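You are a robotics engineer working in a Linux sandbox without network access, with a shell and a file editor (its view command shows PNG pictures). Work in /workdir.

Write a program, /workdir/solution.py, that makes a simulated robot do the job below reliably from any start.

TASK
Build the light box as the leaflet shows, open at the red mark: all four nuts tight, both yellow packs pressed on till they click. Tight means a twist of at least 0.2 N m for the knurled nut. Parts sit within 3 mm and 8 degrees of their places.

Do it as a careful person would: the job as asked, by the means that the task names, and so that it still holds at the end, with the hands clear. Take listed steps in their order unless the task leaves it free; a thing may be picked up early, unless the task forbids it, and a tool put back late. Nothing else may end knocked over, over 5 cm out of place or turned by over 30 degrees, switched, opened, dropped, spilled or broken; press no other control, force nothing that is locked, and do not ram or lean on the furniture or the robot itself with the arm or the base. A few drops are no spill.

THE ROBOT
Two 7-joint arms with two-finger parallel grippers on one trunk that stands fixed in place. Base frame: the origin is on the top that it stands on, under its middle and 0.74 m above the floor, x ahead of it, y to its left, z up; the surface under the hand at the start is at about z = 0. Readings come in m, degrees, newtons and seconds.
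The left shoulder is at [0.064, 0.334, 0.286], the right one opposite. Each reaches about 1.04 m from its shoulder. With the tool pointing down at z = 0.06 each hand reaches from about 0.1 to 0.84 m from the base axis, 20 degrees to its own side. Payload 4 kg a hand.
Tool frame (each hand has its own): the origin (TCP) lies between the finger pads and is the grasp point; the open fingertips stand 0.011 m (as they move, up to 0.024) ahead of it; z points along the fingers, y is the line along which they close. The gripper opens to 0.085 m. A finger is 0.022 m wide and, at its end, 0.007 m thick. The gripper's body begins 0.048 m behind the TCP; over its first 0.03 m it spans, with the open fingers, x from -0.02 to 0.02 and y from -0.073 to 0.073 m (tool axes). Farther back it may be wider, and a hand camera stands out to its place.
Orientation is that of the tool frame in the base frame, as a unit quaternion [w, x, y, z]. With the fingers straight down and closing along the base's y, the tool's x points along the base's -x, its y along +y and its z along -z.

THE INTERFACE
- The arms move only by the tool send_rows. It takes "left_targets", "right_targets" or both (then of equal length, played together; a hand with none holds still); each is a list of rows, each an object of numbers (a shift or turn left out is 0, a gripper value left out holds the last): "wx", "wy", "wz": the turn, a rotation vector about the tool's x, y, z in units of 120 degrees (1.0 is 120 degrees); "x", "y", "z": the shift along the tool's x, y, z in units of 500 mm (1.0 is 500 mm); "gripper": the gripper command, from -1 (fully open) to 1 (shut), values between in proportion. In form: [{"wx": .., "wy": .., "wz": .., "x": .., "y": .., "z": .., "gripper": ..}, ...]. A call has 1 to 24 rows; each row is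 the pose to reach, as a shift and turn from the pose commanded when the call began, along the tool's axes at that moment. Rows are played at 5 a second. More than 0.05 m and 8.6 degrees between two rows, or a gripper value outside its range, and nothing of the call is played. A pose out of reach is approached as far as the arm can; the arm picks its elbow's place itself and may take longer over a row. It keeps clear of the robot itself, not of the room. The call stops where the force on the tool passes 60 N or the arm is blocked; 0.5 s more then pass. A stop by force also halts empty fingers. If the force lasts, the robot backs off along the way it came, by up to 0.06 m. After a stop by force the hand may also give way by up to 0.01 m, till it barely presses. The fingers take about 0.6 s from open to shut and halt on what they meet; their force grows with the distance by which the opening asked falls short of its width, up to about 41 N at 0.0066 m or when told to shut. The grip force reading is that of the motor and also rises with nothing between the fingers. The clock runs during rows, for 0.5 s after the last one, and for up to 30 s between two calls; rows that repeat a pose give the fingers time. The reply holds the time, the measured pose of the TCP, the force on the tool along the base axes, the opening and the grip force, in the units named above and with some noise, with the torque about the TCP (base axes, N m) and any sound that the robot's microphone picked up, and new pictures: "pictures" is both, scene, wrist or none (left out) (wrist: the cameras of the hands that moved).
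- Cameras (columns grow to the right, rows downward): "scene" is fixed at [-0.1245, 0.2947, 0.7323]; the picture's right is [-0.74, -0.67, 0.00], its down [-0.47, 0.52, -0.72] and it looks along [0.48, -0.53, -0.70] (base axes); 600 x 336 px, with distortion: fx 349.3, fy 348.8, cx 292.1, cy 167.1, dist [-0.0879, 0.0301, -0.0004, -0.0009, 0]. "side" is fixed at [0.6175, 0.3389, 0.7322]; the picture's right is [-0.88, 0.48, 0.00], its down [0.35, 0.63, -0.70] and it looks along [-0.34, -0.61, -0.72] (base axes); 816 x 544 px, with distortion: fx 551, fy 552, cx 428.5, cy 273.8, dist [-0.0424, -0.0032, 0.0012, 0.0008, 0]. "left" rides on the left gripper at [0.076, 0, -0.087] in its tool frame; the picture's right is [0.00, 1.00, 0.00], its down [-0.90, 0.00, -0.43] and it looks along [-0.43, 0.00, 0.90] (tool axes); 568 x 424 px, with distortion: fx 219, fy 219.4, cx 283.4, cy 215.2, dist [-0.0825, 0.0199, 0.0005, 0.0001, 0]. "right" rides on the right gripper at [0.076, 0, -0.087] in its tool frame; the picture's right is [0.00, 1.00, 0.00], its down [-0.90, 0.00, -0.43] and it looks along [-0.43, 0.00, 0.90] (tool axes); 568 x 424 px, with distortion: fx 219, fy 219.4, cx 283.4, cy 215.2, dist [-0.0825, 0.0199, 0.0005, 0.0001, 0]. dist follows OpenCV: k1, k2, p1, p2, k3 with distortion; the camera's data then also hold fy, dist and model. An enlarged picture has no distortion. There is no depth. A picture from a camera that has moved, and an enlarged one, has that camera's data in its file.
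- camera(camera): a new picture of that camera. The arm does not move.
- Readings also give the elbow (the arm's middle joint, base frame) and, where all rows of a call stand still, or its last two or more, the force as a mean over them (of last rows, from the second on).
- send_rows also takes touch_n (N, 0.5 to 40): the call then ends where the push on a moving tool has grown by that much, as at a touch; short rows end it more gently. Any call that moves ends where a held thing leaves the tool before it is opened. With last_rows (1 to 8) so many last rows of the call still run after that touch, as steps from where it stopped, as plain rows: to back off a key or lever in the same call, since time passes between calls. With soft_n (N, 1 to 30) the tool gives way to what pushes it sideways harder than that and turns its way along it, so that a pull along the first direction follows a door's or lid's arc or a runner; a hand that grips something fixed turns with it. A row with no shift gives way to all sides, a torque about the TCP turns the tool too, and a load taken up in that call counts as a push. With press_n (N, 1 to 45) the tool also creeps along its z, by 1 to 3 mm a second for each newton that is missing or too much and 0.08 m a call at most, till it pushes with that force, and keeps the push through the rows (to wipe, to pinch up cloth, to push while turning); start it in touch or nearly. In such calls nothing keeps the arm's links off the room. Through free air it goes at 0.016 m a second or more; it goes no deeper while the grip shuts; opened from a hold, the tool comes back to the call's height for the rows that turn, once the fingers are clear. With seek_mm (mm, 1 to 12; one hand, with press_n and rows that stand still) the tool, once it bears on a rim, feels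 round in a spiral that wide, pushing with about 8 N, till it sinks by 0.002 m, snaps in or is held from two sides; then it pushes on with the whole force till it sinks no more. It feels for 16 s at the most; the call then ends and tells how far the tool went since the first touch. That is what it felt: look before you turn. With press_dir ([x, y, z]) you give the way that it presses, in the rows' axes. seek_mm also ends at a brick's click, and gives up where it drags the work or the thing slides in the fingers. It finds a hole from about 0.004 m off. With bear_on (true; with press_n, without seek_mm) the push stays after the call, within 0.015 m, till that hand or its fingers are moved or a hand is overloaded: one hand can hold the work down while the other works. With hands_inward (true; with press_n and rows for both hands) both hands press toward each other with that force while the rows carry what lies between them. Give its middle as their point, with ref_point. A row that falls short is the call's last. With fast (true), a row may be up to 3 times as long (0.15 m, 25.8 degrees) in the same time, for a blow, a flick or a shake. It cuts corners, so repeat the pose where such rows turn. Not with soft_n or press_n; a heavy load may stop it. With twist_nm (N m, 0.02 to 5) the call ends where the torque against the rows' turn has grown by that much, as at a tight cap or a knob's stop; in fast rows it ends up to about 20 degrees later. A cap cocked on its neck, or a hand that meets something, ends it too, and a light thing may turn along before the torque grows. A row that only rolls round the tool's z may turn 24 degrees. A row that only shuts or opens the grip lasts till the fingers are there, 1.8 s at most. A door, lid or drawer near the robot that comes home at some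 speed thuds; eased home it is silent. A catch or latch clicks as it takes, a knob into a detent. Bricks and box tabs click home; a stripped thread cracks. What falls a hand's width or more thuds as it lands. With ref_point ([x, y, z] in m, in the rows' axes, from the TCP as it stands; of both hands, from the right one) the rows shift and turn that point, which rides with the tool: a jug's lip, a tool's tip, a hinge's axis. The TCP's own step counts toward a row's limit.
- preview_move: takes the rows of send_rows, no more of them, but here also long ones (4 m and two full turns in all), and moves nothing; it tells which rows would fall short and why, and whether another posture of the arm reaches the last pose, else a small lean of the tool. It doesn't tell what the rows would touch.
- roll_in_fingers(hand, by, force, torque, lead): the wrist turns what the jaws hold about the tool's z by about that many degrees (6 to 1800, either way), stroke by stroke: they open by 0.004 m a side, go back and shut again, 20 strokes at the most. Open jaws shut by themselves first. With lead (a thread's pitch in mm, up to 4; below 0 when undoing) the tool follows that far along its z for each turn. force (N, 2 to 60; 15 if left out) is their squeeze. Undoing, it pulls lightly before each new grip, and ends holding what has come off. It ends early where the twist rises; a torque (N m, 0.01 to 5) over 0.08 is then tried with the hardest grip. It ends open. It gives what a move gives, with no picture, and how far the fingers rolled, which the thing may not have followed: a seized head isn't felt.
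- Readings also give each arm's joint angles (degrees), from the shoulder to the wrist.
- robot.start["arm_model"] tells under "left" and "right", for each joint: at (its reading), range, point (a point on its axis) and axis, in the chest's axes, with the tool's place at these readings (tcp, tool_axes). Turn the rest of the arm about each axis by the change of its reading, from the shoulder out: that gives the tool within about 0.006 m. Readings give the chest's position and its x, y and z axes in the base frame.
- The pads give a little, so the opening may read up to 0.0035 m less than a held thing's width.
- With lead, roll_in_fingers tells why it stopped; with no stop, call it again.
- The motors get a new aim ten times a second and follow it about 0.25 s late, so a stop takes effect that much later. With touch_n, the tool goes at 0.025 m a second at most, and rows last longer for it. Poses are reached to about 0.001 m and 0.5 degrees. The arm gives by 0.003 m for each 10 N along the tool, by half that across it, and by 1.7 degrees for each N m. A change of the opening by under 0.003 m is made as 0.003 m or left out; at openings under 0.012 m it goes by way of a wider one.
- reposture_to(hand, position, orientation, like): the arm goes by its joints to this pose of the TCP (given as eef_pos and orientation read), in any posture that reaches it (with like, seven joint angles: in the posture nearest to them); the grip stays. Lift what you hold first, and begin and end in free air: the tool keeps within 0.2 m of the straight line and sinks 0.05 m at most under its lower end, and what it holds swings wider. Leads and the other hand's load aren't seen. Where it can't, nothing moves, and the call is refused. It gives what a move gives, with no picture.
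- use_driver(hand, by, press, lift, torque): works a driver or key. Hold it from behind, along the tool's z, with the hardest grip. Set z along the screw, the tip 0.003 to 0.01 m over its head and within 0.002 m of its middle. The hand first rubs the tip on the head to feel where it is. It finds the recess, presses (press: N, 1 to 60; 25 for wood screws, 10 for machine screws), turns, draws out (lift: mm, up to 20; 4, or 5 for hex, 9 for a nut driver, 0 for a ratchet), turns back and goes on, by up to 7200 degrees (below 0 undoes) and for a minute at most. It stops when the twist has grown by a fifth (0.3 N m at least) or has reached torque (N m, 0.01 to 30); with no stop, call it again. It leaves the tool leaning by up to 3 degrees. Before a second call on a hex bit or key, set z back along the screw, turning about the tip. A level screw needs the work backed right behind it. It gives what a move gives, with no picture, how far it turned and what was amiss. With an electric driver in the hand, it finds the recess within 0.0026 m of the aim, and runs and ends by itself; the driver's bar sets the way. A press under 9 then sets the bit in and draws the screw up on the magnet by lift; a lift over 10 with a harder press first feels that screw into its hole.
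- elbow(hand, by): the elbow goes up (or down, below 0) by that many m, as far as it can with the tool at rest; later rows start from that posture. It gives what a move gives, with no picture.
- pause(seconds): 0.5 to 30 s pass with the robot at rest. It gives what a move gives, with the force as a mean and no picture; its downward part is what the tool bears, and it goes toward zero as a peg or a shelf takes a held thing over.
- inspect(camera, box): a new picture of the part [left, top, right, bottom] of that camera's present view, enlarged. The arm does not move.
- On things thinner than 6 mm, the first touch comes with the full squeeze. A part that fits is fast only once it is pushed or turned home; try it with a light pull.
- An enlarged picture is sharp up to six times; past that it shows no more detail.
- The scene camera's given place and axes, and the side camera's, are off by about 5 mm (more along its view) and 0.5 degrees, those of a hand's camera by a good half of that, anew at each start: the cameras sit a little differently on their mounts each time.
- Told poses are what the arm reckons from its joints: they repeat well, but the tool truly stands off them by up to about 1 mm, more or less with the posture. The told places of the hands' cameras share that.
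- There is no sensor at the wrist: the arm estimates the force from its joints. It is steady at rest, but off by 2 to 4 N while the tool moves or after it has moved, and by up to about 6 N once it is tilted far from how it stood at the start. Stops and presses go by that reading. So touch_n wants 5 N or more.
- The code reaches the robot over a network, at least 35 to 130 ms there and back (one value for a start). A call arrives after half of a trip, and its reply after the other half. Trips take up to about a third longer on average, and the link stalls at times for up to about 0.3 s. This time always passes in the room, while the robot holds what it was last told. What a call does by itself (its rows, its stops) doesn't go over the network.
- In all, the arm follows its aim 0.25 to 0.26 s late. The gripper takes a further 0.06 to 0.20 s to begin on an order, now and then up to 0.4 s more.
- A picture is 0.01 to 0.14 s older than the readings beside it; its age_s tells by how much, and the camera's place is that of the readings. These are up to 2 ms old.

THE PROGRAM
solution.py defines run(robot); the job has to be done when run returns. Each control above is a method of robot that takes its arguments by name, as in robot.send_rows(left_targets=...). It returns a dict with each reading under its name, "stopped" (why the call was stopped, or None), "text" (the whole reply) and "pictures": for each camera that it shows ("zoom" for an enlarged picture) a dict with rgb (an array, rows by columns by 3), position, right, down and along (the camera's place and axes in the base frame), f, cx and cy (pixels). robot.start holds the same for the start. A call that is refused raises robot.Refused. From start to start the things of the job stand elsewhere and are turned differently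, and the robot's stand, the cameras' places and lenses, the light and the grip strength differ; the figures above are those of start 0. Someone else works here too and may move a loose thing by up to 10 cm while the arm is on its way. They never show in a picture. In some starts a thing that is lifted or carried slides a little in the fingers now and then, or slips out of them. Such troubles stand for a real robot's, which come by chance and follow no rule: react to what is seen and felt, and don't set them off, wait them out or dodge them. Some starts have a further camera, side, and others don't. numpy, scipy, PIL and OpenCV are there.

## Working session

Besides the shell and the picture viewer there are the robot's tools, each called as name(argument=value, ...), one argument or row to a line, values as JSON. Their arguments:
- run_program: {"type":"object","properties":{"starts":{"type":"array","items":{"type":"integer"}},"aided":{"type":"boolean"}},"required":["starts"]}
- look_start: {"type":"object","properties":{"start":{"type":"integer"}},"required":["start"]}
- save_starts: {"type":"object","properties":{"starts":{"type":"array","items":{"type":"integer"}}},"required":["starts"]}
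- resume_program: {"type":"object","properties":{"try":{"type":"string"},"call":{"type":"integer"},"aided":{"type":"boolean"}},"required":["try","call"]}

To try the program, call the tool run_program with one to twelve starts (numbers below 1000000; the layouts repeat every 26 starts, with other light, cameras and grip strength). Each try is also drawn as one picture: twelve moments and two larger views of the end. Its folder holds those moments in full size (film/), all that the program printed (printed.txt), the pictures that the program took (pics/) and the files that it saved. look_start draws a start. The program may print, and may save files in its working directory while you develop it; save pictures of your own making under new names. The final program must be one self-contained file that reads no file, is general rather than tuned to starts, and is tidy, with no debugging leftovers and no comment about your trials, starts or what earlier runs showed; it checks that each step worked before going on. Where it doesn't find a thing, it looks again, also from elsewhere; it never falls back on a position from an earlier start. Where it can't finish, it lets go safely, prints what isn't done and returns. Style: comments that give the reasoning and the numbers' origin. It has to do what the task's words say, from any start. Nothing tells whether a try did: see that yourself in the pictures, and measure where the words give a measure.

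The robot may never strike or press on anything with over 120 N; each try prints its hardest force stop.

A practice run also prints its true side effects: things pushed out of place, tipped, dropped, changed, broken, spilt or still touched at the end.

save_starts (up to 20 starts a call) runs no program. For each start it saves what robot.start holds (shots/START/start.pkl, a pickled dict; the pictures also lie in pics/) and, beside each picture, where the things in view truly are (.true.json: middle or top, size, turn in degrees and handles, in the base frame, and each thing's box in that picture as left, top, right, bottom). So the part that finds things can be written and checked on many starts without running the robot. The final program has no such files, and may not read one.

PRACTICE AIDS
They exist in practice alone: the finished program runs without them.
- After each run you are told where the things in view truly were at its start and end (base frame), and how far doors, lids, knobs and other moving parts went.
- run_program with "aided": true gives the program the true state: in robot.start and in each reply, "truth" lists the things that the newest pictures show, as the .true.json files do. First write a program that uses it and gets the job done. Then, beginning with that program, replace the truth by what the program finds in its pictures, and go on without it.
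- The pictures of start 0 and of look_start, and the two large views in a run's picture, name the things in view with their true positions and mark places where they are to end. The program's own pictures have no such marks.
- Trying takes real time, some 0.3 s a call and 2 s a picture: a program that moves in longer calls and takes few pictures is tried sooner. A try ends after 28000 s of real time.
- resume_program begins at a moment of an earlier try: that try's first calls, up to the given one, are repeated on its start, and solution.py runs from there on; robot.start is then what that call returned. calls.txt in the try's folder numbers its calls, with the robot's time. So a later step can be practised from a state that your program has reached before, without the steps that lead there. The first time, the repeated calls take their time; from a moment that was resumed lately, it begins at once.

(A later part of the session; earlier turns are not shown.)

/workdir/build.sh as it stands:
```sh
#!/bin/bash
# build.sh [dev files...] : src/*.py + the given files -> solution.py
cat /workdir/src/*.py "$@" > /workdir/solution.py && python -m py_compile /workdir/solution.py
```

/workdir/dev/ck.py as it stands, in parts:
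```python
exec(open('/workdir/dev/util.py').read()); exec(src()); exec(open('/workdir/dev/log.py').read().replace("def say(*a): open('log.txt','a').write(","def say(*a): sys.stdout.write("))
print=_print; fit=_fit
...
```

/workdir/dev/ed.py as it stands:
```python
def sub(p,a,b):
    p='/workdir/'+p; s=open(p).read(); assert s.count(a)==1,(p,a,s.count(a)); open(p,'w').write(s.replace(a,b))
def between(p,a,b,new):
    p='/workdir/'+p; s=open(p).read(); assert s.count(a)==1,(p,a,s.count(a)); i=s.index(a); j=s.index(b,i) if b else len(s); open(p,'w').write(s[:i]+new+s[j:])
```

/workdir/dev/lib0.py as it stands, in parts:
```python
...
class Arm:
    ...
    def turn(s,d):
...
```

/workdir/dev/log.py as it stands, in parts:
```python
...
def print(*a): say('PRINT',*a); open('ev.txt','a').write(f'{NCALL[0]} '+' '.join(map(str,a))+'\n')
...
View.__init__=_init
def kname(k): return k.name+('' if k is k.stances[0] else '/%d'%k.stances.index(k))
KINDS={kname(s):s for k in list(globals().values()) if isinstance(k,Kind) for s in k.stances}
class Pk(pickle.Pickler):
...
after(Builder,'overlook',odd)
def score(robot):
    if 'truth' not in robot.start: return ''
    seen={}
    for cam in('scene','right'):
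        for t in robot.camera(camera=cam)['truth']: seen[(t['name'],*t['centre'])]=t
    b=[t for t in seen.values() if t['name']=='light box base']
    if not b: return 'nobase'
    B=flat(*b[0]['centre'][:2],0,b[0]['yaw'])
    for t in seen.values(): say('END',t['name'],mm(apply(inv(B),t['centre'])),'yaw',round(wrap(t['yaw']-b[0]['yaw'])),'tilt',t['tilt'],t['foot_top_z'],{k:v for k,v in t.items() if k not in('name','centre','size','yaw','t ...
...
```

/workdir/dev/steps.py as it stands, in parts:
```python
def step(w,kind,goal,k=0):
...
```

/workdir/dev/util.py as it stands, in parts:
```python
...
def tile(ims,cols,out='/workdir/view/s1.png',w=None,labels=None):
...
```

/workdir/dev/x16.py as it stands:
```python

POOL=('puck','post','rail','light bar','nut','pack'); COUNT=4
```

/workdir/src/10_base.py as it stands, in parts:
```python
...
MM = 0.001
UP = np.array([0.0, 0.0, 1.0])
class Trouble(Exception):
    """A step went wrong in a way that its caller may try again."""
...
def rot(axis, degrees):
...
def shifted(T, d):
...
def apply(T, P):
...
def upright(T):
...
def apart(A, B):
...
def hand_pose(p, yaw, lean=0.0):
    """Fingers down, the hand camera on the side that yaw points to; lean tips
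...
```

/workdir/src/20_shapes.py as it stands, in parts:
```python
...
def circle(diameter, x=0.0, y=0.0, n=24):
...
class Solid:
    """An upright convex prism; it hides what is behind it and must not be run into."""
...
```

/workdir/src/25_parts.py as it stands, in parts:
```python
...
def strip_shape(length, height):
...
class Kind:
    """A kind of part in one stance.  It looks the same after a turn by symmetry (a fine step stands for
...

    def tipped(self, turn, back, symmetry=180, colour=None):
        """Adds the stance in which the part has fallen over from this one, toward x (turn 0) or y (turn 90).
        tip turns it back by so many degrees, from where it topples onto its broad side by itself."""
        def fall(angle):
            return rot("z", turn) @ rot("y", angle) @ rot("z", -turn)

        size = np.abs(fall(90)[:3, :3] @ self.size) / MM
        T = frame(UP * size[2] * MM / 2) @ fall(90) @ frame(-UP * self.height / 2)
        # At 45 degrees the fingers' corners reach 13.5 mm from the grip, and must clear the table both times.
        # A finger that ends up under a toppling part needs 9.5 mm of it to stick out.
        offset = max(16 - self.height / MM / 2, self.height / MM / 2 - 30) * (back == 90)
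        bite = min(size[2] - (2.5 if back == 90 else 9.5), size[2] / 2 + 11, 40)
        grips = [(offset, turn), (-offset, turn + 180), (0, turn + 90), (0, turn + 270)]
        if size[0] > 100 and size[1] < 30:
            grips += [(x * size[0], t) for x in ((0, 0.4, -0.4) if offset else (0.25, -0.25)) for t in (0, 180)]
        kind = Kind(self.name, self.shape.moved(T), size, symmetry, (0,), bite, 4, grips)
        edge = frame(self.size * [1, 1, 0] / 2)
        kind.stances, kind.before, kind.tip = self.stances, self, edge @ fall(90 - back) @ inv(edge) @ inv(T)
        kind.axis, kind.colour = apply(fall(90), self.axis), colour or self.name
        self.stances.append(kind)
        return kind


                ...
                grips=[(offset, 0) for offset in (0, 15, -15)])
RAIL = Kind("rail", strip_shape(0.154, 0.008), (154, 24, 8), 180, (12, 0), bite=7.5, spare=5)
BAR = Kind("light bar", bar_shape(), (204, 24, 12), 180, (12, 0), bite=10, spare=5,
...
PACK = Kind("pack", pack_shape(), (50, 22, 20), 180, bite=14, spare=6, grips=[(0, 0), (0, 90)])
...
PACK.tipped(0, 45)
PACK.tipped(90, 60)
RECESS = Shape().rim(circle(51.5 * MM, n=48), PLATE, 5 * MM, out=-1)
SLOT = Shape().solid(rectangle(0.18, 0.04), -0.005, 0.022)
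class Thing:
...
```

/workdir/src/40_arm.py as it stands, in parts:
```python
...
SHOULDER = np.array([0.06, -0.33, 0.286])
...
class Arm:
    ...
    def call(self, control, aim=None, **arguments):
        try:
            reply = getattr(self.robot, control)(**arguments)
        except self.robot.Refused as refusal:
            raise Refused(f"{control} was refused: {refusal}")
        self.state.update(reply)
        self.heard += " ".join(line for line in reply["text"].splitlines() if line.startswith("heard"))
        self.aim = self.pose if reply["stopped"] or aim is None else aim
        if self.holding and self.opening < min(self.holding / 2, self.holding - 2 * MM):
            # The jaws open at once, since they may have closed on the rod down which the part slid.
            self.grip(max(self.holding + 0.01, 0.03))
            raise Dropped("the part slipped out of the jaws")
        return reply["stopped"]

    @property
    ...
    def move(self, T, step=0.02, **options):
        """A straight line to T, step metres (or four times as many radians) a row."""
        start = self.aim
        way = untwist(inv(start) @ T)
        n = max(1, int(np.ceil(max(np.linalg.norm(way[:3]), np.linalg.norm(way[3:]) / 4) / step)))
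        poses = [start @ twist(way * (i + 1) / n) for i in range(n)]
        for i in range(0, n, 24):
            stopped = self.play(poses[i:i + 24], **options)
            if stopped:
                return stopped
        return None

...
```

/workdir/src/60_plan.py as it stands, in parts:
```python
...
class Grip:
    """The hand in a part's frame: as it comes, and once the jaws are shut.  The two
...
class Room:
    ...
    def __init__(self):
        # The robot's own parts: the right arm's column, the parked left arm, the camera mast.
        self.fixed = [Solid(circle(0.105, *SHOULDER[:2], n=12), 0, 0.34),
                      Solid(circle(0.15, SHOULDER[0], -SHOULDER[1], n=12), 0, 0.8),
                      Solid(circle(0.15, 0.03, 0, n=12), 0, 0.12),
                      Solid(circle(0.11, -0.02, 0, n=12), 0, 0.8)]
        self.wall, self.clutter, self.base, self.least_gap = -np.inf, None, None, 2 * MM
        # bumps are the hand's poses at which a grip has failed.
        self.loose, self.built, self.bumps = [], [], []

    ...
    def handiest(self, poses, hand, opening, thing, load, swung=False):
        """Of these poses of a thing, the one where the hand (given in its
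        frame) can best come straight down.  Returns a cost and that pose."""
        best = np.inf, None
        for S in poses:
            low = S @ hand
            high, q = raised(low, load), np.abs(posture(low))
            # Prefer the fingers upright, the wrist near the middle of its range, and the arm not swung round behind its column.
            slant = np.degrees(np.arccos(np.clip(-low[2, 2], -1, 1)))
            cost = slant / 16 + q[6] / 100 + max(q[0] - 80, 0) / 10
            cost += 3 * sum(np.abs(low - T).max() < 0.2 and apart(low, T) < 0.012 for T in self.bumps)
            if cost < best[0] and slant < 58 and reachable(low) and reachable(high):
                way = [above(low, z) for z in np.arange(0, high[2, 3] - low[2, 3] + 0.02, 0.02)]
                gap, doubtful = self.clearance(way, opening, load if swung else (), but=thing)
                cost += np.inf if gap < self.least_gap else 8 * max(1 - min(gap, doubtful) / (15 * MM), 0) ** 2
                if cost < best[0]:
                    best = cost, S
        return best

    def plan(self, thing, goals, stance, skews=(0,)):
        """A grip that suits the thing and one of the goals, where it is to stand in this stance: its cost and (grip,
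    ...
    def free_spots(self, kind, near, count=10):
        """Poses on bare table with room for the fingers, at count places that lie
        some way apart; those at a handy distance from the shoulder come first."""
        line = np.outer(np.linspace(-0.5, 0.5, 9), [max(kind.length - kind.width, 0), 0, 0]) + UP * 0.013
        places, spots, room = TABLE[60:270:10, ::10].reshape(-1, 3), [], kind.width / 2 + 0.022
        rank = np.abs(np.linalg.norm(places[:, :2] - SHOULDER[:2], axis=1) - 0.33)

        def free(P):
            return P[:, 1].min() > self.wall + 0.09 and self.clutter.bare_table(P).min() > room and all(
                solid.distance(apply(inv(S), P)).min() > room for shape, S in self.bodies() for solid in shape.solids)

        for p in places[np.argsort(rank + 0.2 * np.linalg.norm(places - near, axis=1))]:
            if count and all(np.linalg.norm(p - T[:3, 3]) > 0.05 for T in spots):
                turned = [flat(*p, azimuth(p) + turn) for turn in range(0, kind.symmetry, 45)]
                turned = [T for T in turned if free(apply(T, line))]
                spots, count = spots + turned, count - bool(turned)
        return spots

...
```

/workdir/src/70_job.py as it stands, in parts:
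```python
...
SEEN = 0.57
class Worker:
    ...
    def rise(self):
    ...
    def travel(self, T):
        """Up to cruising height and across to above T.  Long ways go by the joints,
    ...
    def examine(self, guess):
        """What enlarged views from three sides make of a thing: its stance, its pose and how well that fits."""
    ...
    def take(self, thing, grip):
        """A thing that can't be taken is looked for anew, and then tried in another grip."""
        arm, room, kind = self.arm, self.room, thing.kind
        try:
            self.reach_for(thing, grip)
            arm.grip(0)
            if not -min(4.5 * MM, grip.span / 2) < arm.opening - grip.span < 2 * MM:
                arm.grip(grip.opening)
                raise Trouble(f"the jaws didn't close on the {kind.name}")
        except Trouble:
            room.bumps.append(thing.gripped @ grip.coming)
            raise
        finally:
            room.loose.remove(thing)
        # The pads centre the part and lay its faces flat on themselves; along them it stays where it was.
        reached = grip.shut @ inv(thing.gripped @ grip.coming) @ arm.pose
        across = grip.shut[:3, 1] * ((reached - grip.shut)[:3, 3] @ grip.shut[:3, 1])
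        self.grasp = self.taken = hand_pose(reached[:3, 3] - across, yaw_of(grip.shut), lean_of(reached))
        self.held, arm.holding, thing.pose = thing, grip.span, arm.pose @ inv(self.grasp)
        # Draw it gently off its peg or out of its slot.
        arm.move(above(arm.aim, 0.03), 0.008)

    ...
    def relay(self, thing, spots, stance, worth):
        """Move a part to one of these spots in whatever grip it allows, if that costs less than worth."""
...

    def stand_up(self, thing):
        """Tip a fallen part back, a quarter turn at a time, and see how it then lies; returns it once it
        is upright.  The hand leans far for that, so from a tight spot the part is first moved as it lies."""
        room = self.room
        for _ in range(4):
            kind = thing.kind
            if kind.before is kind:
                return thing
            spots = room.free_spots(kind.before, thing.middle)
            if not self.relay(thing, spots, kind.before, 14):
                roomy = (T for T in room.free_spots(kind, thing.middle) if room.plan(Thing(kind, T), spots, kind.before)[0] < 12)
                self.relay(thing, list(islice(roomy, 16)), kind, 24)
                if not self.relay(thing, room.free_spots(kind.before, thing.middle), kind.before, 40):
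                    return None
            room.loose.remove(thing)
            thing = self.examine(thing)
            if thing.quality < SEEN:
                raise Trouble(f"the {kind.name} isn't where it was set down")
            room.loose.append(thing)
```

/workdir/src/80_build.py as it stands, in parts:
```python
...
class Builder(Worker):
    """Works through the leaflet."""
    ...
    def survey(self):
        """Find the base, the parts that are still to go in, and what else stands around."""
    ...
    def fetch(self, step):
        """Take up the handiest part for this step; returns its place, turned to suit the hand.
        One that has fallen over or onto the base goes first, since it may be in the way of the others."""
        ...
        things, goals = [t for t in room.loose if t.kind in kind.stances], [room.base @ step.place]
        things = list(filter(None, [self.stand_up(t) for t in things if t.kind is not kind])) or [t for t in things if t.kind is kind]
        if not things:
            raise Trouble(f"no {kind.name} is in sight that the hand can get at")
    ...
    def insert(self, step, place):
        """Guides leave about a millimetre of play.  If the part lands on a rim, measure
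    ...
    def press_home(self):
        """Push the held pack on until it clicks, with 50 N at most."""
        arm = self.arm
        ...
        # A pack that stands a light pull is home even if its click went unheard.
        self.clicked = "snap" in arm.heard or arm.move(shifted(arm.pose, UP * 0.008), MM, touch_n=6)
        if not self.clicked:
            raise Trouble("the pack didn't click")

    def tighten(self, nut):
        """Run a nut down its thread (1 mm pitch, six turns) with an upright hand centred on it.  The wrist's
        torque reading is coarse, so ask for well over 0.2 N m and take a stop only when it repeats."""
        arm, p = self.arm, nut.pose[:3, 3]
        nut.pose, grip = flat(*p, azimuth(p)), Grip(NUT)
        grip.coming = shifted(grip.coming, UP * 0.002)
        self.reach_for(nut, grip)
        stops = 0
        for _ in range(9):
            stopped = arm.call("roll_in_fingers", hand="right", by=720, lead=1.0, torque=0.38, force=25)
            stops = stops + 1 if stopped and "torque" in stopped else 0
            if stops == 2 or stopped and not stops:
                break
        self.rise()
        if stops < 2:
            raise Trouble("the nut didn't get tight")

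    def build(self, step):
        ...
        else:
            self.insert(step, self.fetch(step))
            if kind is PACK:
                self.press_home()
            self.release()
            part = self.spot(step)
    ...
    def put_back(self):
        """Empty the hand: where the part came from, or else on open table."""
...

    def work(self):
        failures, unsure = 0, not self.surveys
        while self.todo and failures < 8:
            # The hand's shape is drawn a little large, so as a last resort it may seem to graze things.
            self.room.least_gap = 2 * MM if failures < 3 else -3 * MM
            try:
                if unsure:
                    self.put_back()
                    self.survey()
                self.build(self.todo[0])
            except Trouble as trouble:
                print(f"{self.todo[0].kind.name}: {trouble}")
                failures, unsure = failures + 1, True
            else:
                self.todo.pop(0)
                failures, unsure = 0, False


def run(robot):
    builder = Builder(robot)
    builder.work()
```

```bash
cd /workdir && grep -h -A12 "^TAKE pack \[" runs/0[23]*/log.txt | grep "grip 1.00" | awk '{for(i=1;i<=NF;i++) if($i=="w") print $(i+1)}' | sort | uniq -c | tr '\n' ' '; python - <<'E'
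exec(open('dev/ed.py').read())
# parts
sub('src/25_parts.py',"""    def tipped(self, turn, back, symmetry=180, colour=None):""","""    def tipped(self, turn, back, symmetry=180, colour=None, seen=True):""")
sub('src/25_parts.py',"""        self.stances.append(kind)
        return kind""","""        self.stances += [kind] * seen
        return kind""")
sub('src/25_parts.py',"""PACK.tipped(90, 60)
""","""# On any of its long faces a pack looks the same, so these two stances aren't looked for.
ON_SIDE = PACK.tipped(90, 65, 360, seen=False)
UPSIDE_DOWN = ON_SIDE.tipped(90, 65, seen=False)
""")
sub('src/25_parts.py',"""RAIL = Kind("rail", strip_shape(0.154, 0.008), (154, 24, 8), 180, (12, 0), bite=7.5, spare=5)""",
"""RAIL = Kind("rail", strip_shape(0.154, 0.008), (154, 24, 8), 180, (12, 0), bite=7.5, spare=5,
            grips=[(offset, 0) for offset in (0, -20, 20, -36, 36)])""")
# arm
sub('src/40_arm.py',"""        self.heard += " ".join(line for line in reply["text"].splitlines() if line.startswith("heard"))
        self.aim = self.pose if reply["stopped"] or aim is None else aim
""","""        self.heard += " ".join(line for line in reply["text"].splitlines() if line.startswith("heard"))
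        stopped = reply["stopped"] or ("out of reach" if "out of reach" in reply["text"] else None)
        self.aim = self.pose if stopped or aim is None else aim
""")
sub('src/40_arm.py',"""        return reply["stopped"]
""","""        return stopped
""")
# planning
sub('src/60_plan.py',"""        # The robot's own parts: the right arm's column, the parked left arm, the camera mast.
        self.fixed = [Solid(circle(0.105, *SHOULDER[:2], n=12), 0, 0.34),""","""        # The robot's own parts: the right arm's column with the 8 mm that the hand stays off it, the left arm, the mast.
        self.fixed = [Solid(circle(0.121, *SHOULDER[:2], n=12), 0, 0.34),""")
sub('src/60_plan.py',"""            cost += 3 * sum(np.abs(low - T).max() < 0.2 and apart(low, T) < 0.012 for T in self.bumps)""",
"""            cost += 7 * sum(np.abs(low - T).max() < 0.3 and apart(low, T) < 0.015 for T in self.bumps)""")
sub('src/60_plan.py',"""                cost += np.inf if gap < self.least_gap else 8 * max(1 - min(gap, doubtful) / (15 * MM), 0) ** 2
                if cost < best[0]:""","""                cost += max(np.interp(gap / MM, (-3, 2, 8, 15), (24, 6, 2, 0)),
                            np.interp(doubtful / MM, (-30, 0, 8, 15), (24, 8, 2, 0)))
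                if cost < best[0] and gap > self.least_gap and doubtful > -30 * MM:""")
sub('src/60_plan.py',"""        \"\"\"Poses on bare table with room for the fingers, at count places that lie
        some way apart; those at a handy distance from the shoulder come first.\"\"\"
""","""        \"\"\"Poses on bare table from which an upright hand can take the part again, at count
        places that lie some way apart; those at a handy distance from the shoulder come first.\"\"\"
        grip = Grip(kind)
""")
sub('src/60_plan.py',"""                turned = [T for T in turned if free(apply(T, line))]
""","""                turned = [T for T in turned if free(apply(T, line))
                          and self.handiest([T, T @ rot("z", 180)], grip.coming, grip.opening, None, grip.load)[0] < 5]
""")
# job
sub('src/70_job.py',"< arm.opening - grip.span < 2 * MM:","< arm.opening - grip.span < 3 * MM:")
between('src/70_job.py',"    def stand_up(self, thing):",None,'''    def tip(self, thing):
        """Tip a part back by a quarter turn.  The hand leans far for that,
        so from a tight spot the part is first moved as it lies."""
        room, kind = self.room, thing.kind
        spots = room.free_spots(kind.before, thing.middle)
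        if self.relay(thing, spots, kind.before, 14):
            return True
        roomy = (T for T in room.free_spots(kind, thing.middle) if room.plan(Thing(kind, T), spots, kind.before)[0] < 12)
        self.relay(thing, list(islice(roomy, 16)), kind, 30)
        return self.relay(thing, room.free_spots(kind.before, thing.middle), kind.before, 45)

    def stand_up(self, thing):
        """Tip a fallen part back and see how it then lies, till it is upright.  None if the hand can't get at it."""
        for _ in range(5):
            if thing.kind.before is thing.kind:
                return thing
            if not self.tip(thing):
                break
            self.room.loose.remove(thing)
            thing = self.examine(thing)
            if thing.quality < SEEN:
                raise Trouble(f"the {thing.kind.name} isn't where it was set down")
            self.room.loose.append(thing)
        return None
''')
# build
sub('src/80_build.py',"""        things = list(filter(None, [self.stand_up(t) for t in things if t.kind is not kind])) or [t for t in things if t.kind is kind]
""","""        raised_again = list(filter(None, [self.stand_up(t) for t in things if t.kind is not kind]))
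        things = raised_again or [t for t in room.loose if t.kind is kind]
""")
sub('src/80_build.py','''        """Push the held pack on until it clicks, with 50 N at most."""''','''        """Push the held pack on with 50 N at most; whether it clicked."""''')
sub('src/80_build.py',"""        self.clicked = "snap" in arm.heard or arm.move(shifted(arm.pose, UP * 0.008), MM, touch_n=6)
        if not self.clicked:
            raise Trouble("the pack didn't click")
""","""        self.clicked = "snap" in arm.heard or arm.move(shifted(arm.pose, UP * 0.008), MM, touch_n=6)
        return self.clicked

    def press_on(self, step, place):
        \"\"\"A pack that has tumbled doesn't show which way up it is.  On its side it is 2 mm narrower in
        the jaws, and upside down it won't click; then it is rolled over on the table for another try.\"\"\"
        on_side = self.arm.opening < PACK.width - MM
        for _ in range(0 if on_side else 2):
            self.insert(step, place)
            if self.press_home():
                return
        self.put_back()
        pack = self.held
        try:
            pack.kind = ON_SIDE if on_side else UPSIDE_DOWN
            while pack.kind is not PACK and self.tip(pack):
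                pass
        finally:
            pack.kind = PACK
        raise Trouble("the pack lay on its side" if on_side else "the pack didn't click")
""")
sub('src/80_build.py',"""            self.insert(step, self.fetch(step))
            if kind is PACK:
                self.press_home()
""","""            (self.press_on if kind is PACK else self.insert)(step, self.fetch(step))
""")
sub('dev/log.py',"""def kname(k): return k.name+('' if k is k.stances[0] else '/%d'%k.stances.index(k))
KINDS={kname(s):s for k in list(globals().values()) if isinstance(k,Kind) for s in k.stances}""",
"""def kname(k): return 'pack/2' if k is ON_SIDE else 'pack/3' if k is UPSIDE_DOWN else k.name+('' if k is k.stances[0] else '/%d'%k.stances.index(k))
KINDS={kname(s):s for k in list(globals().values()) if isinstance(k,Kind) for s in k.stances+[k]}""")
E
cat dev/x17.py; grep -h "^DROP\|^RES" runs/033_start*/log.txt | head -5
```

```text
      5 0.0       1 21.9       9 22.0      16 22.1       1 22.4      14 49.9      15 50.0       3 50.1       1 50.2 
def main(w):
    w.survey(); arm=w.arm; room=w.room
    rng=np.random.default_rng(int(abs(room.base[0,3])*1e6))
    w.todo=w.todo[5:]
    for step in list(w.todo[:3]):
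        kind=step.kind
        try:
            place=w.fetch(step); T=raised(arm.aim,w.load()); u=rng.random()
            goal=raised(room.base@place@w.grasp,w.load())
            if u<.75: phase='rise'; T=shifted(arm.aim,(T-arm.aim)[:3,3]*rng.random()); arm.move(T,.015)
            else:
                phase='swing'; w.rise(); S=links(posture(arm.aim)+(posture(goal)-posture(arm.aim))*rng.uniform(.1,.8))[1]; w.travel(S)
            p=(arm.pose@inv(w.grasp))[:3,3]; arm.holding=None
            arm.call('send_rows',None,right_targets=[{'z':-.015,'wy':rng.normal(0,.01),'gripper':.8},{'z':-.03,'gripper':.8}])
            arm.call('pause',arm.aim,seconds=1.5); w.rise()
            print('DROP',kind.name,phase,mm(p))
        except Trouble as e: print(e)
        pic=arm.robot.r.camera(camera='scene'); NCALL[0]+=1
        for t in pic['truth']:
            if 'diffuser' in t['name'] or 'backdrop' in t['name']: print('   ',t['name'][:8],t['centre'],t['tilt'],t['foot_top_z'])
        w.travel(hand_pose([.4,min(p[1],.1),.36],0)); v=w.look(); cv2.imwrite(f'drop{NCALL[0]}.png',np.uint8(v.rgb[...,::-1]))
        save(w,'DROPPED')
```

```bash
cd /workdir && ./build.sh dev/log.py && python - <<'E'
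exec(open('/workdir/dev/util.py').read())
ims=[];labels=[]
for r in sorted(glob.glob('runs/033_start*')):
    ev=open(r+'/ev.txt').read().split('\n'); drops=sorted(glob.glob(r+'/drop*.png'),key=lambda f:int(f.split('drop')[-1][:-4]))
    groups={}
    for l in ev:
        if 'DROP' in l: last=l
        elif '[' in l: groups.setdefault((int(l.split()[0]),last),[]).append(l)
    prev=0
    for ((n,last),ls),f in zip(groups.items(),drops):
        tilts=[float(l.split(']')[1].split()[0]) for l in ls]; bad=sum(6<t<174 for t in tilts)+3-len(ls)
        if bad>prev: ims.append(cv2.imread(f)[40:330,90:480]); labels.append(r[14:]+' '+last.split()[2][:4]+' '+last.split()[-4][:2]+' '+last.split()[-1]+' '+str([int(t) for t in tilts]))
        prev=bad
print(len(ims)); tile(ims[:16],4,w=390,labels=labels)
E
```

```text
14
```

View /workdir/view/s1.png

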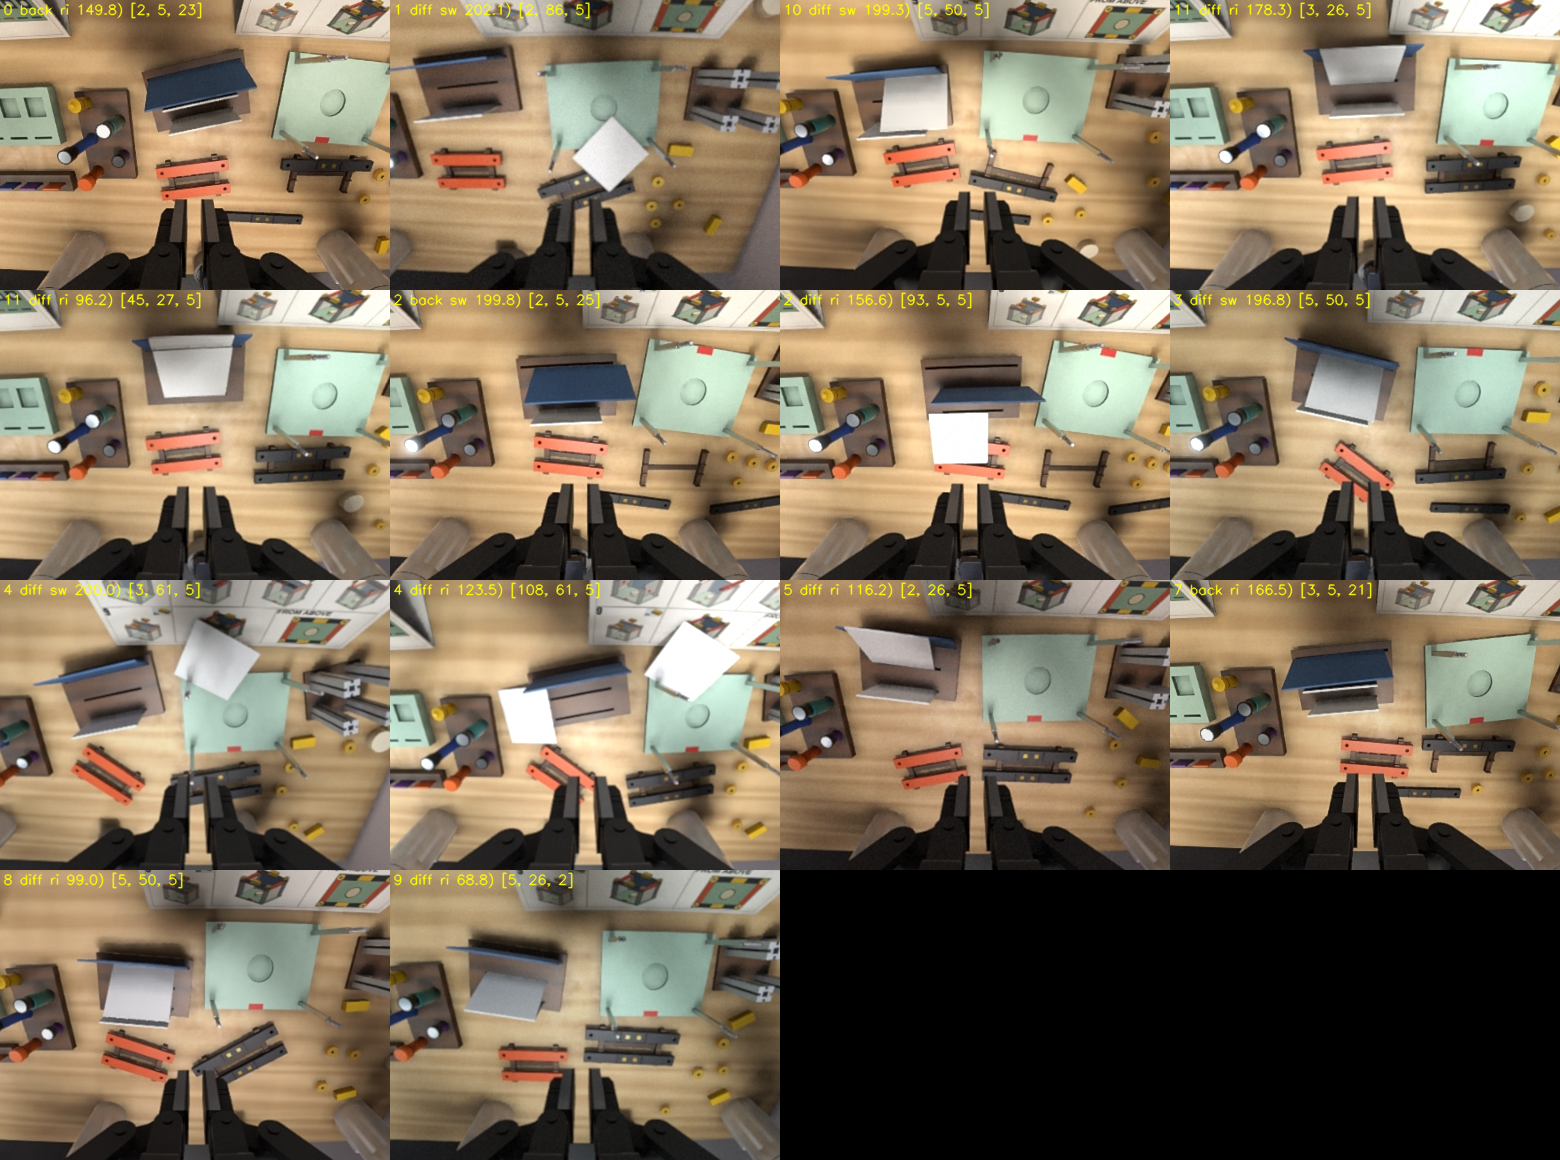

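```bash
cd /workdir && python - <<'E'
exec(open('dev/ed.py').read())
between('src/80_build.py',"    def work(self):",None,'''    def work(self):
        """After any trouble the hand is emptied and the table surveyed anew before the step is tried again."""
        failures, unsure = 0, not self.surveys
        while self.todo and failures < 10:
            # The hand's shape is drawn a little large, so as a last resort it may seem to graze things.
            self.room.least_gap = 2 * MM if failures < 3 else -3 * MM
            try:
                if unsure:
                    self.put_back()
                    self.survey()
                self.build(self.todo[0])
            except Trouble as trouble:
                print(f"{self.todo[0].kind.name}: {trouble}")
                failures, unsure = failures + 1, True
            else:
                self.todo.pop(0)
                failures, unsure = 0, False

    def leave(self):
        """Empty the hand, take it well clear of everything and tell how the job stands."""
        with suppress(Trouble):
            self.put_back()
        with suppress(Trouble):
            self.rise()
            self.travel(hand_pose([0.35, -0.17, 0.35], 0))
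        print("not done: " + ", ".join(step.kind.name for step in self.todo) if self.todo else "the light box is built")


def run(robot):
    builder = Builder(robot)
    try:
        builder.work()
    finally:
        builder.leave()
''')
sub('dev/log.py',"    score(robot)\n","    if 'main' not in globals(): w.leave()\n    score(robot)\n")
E
echo "
POOL=('pack',); COUNT=2" > dev/x16.py; ./build.sh dev/log.py dev/x16.py dev/inj.py
```

```text
(no output)
```

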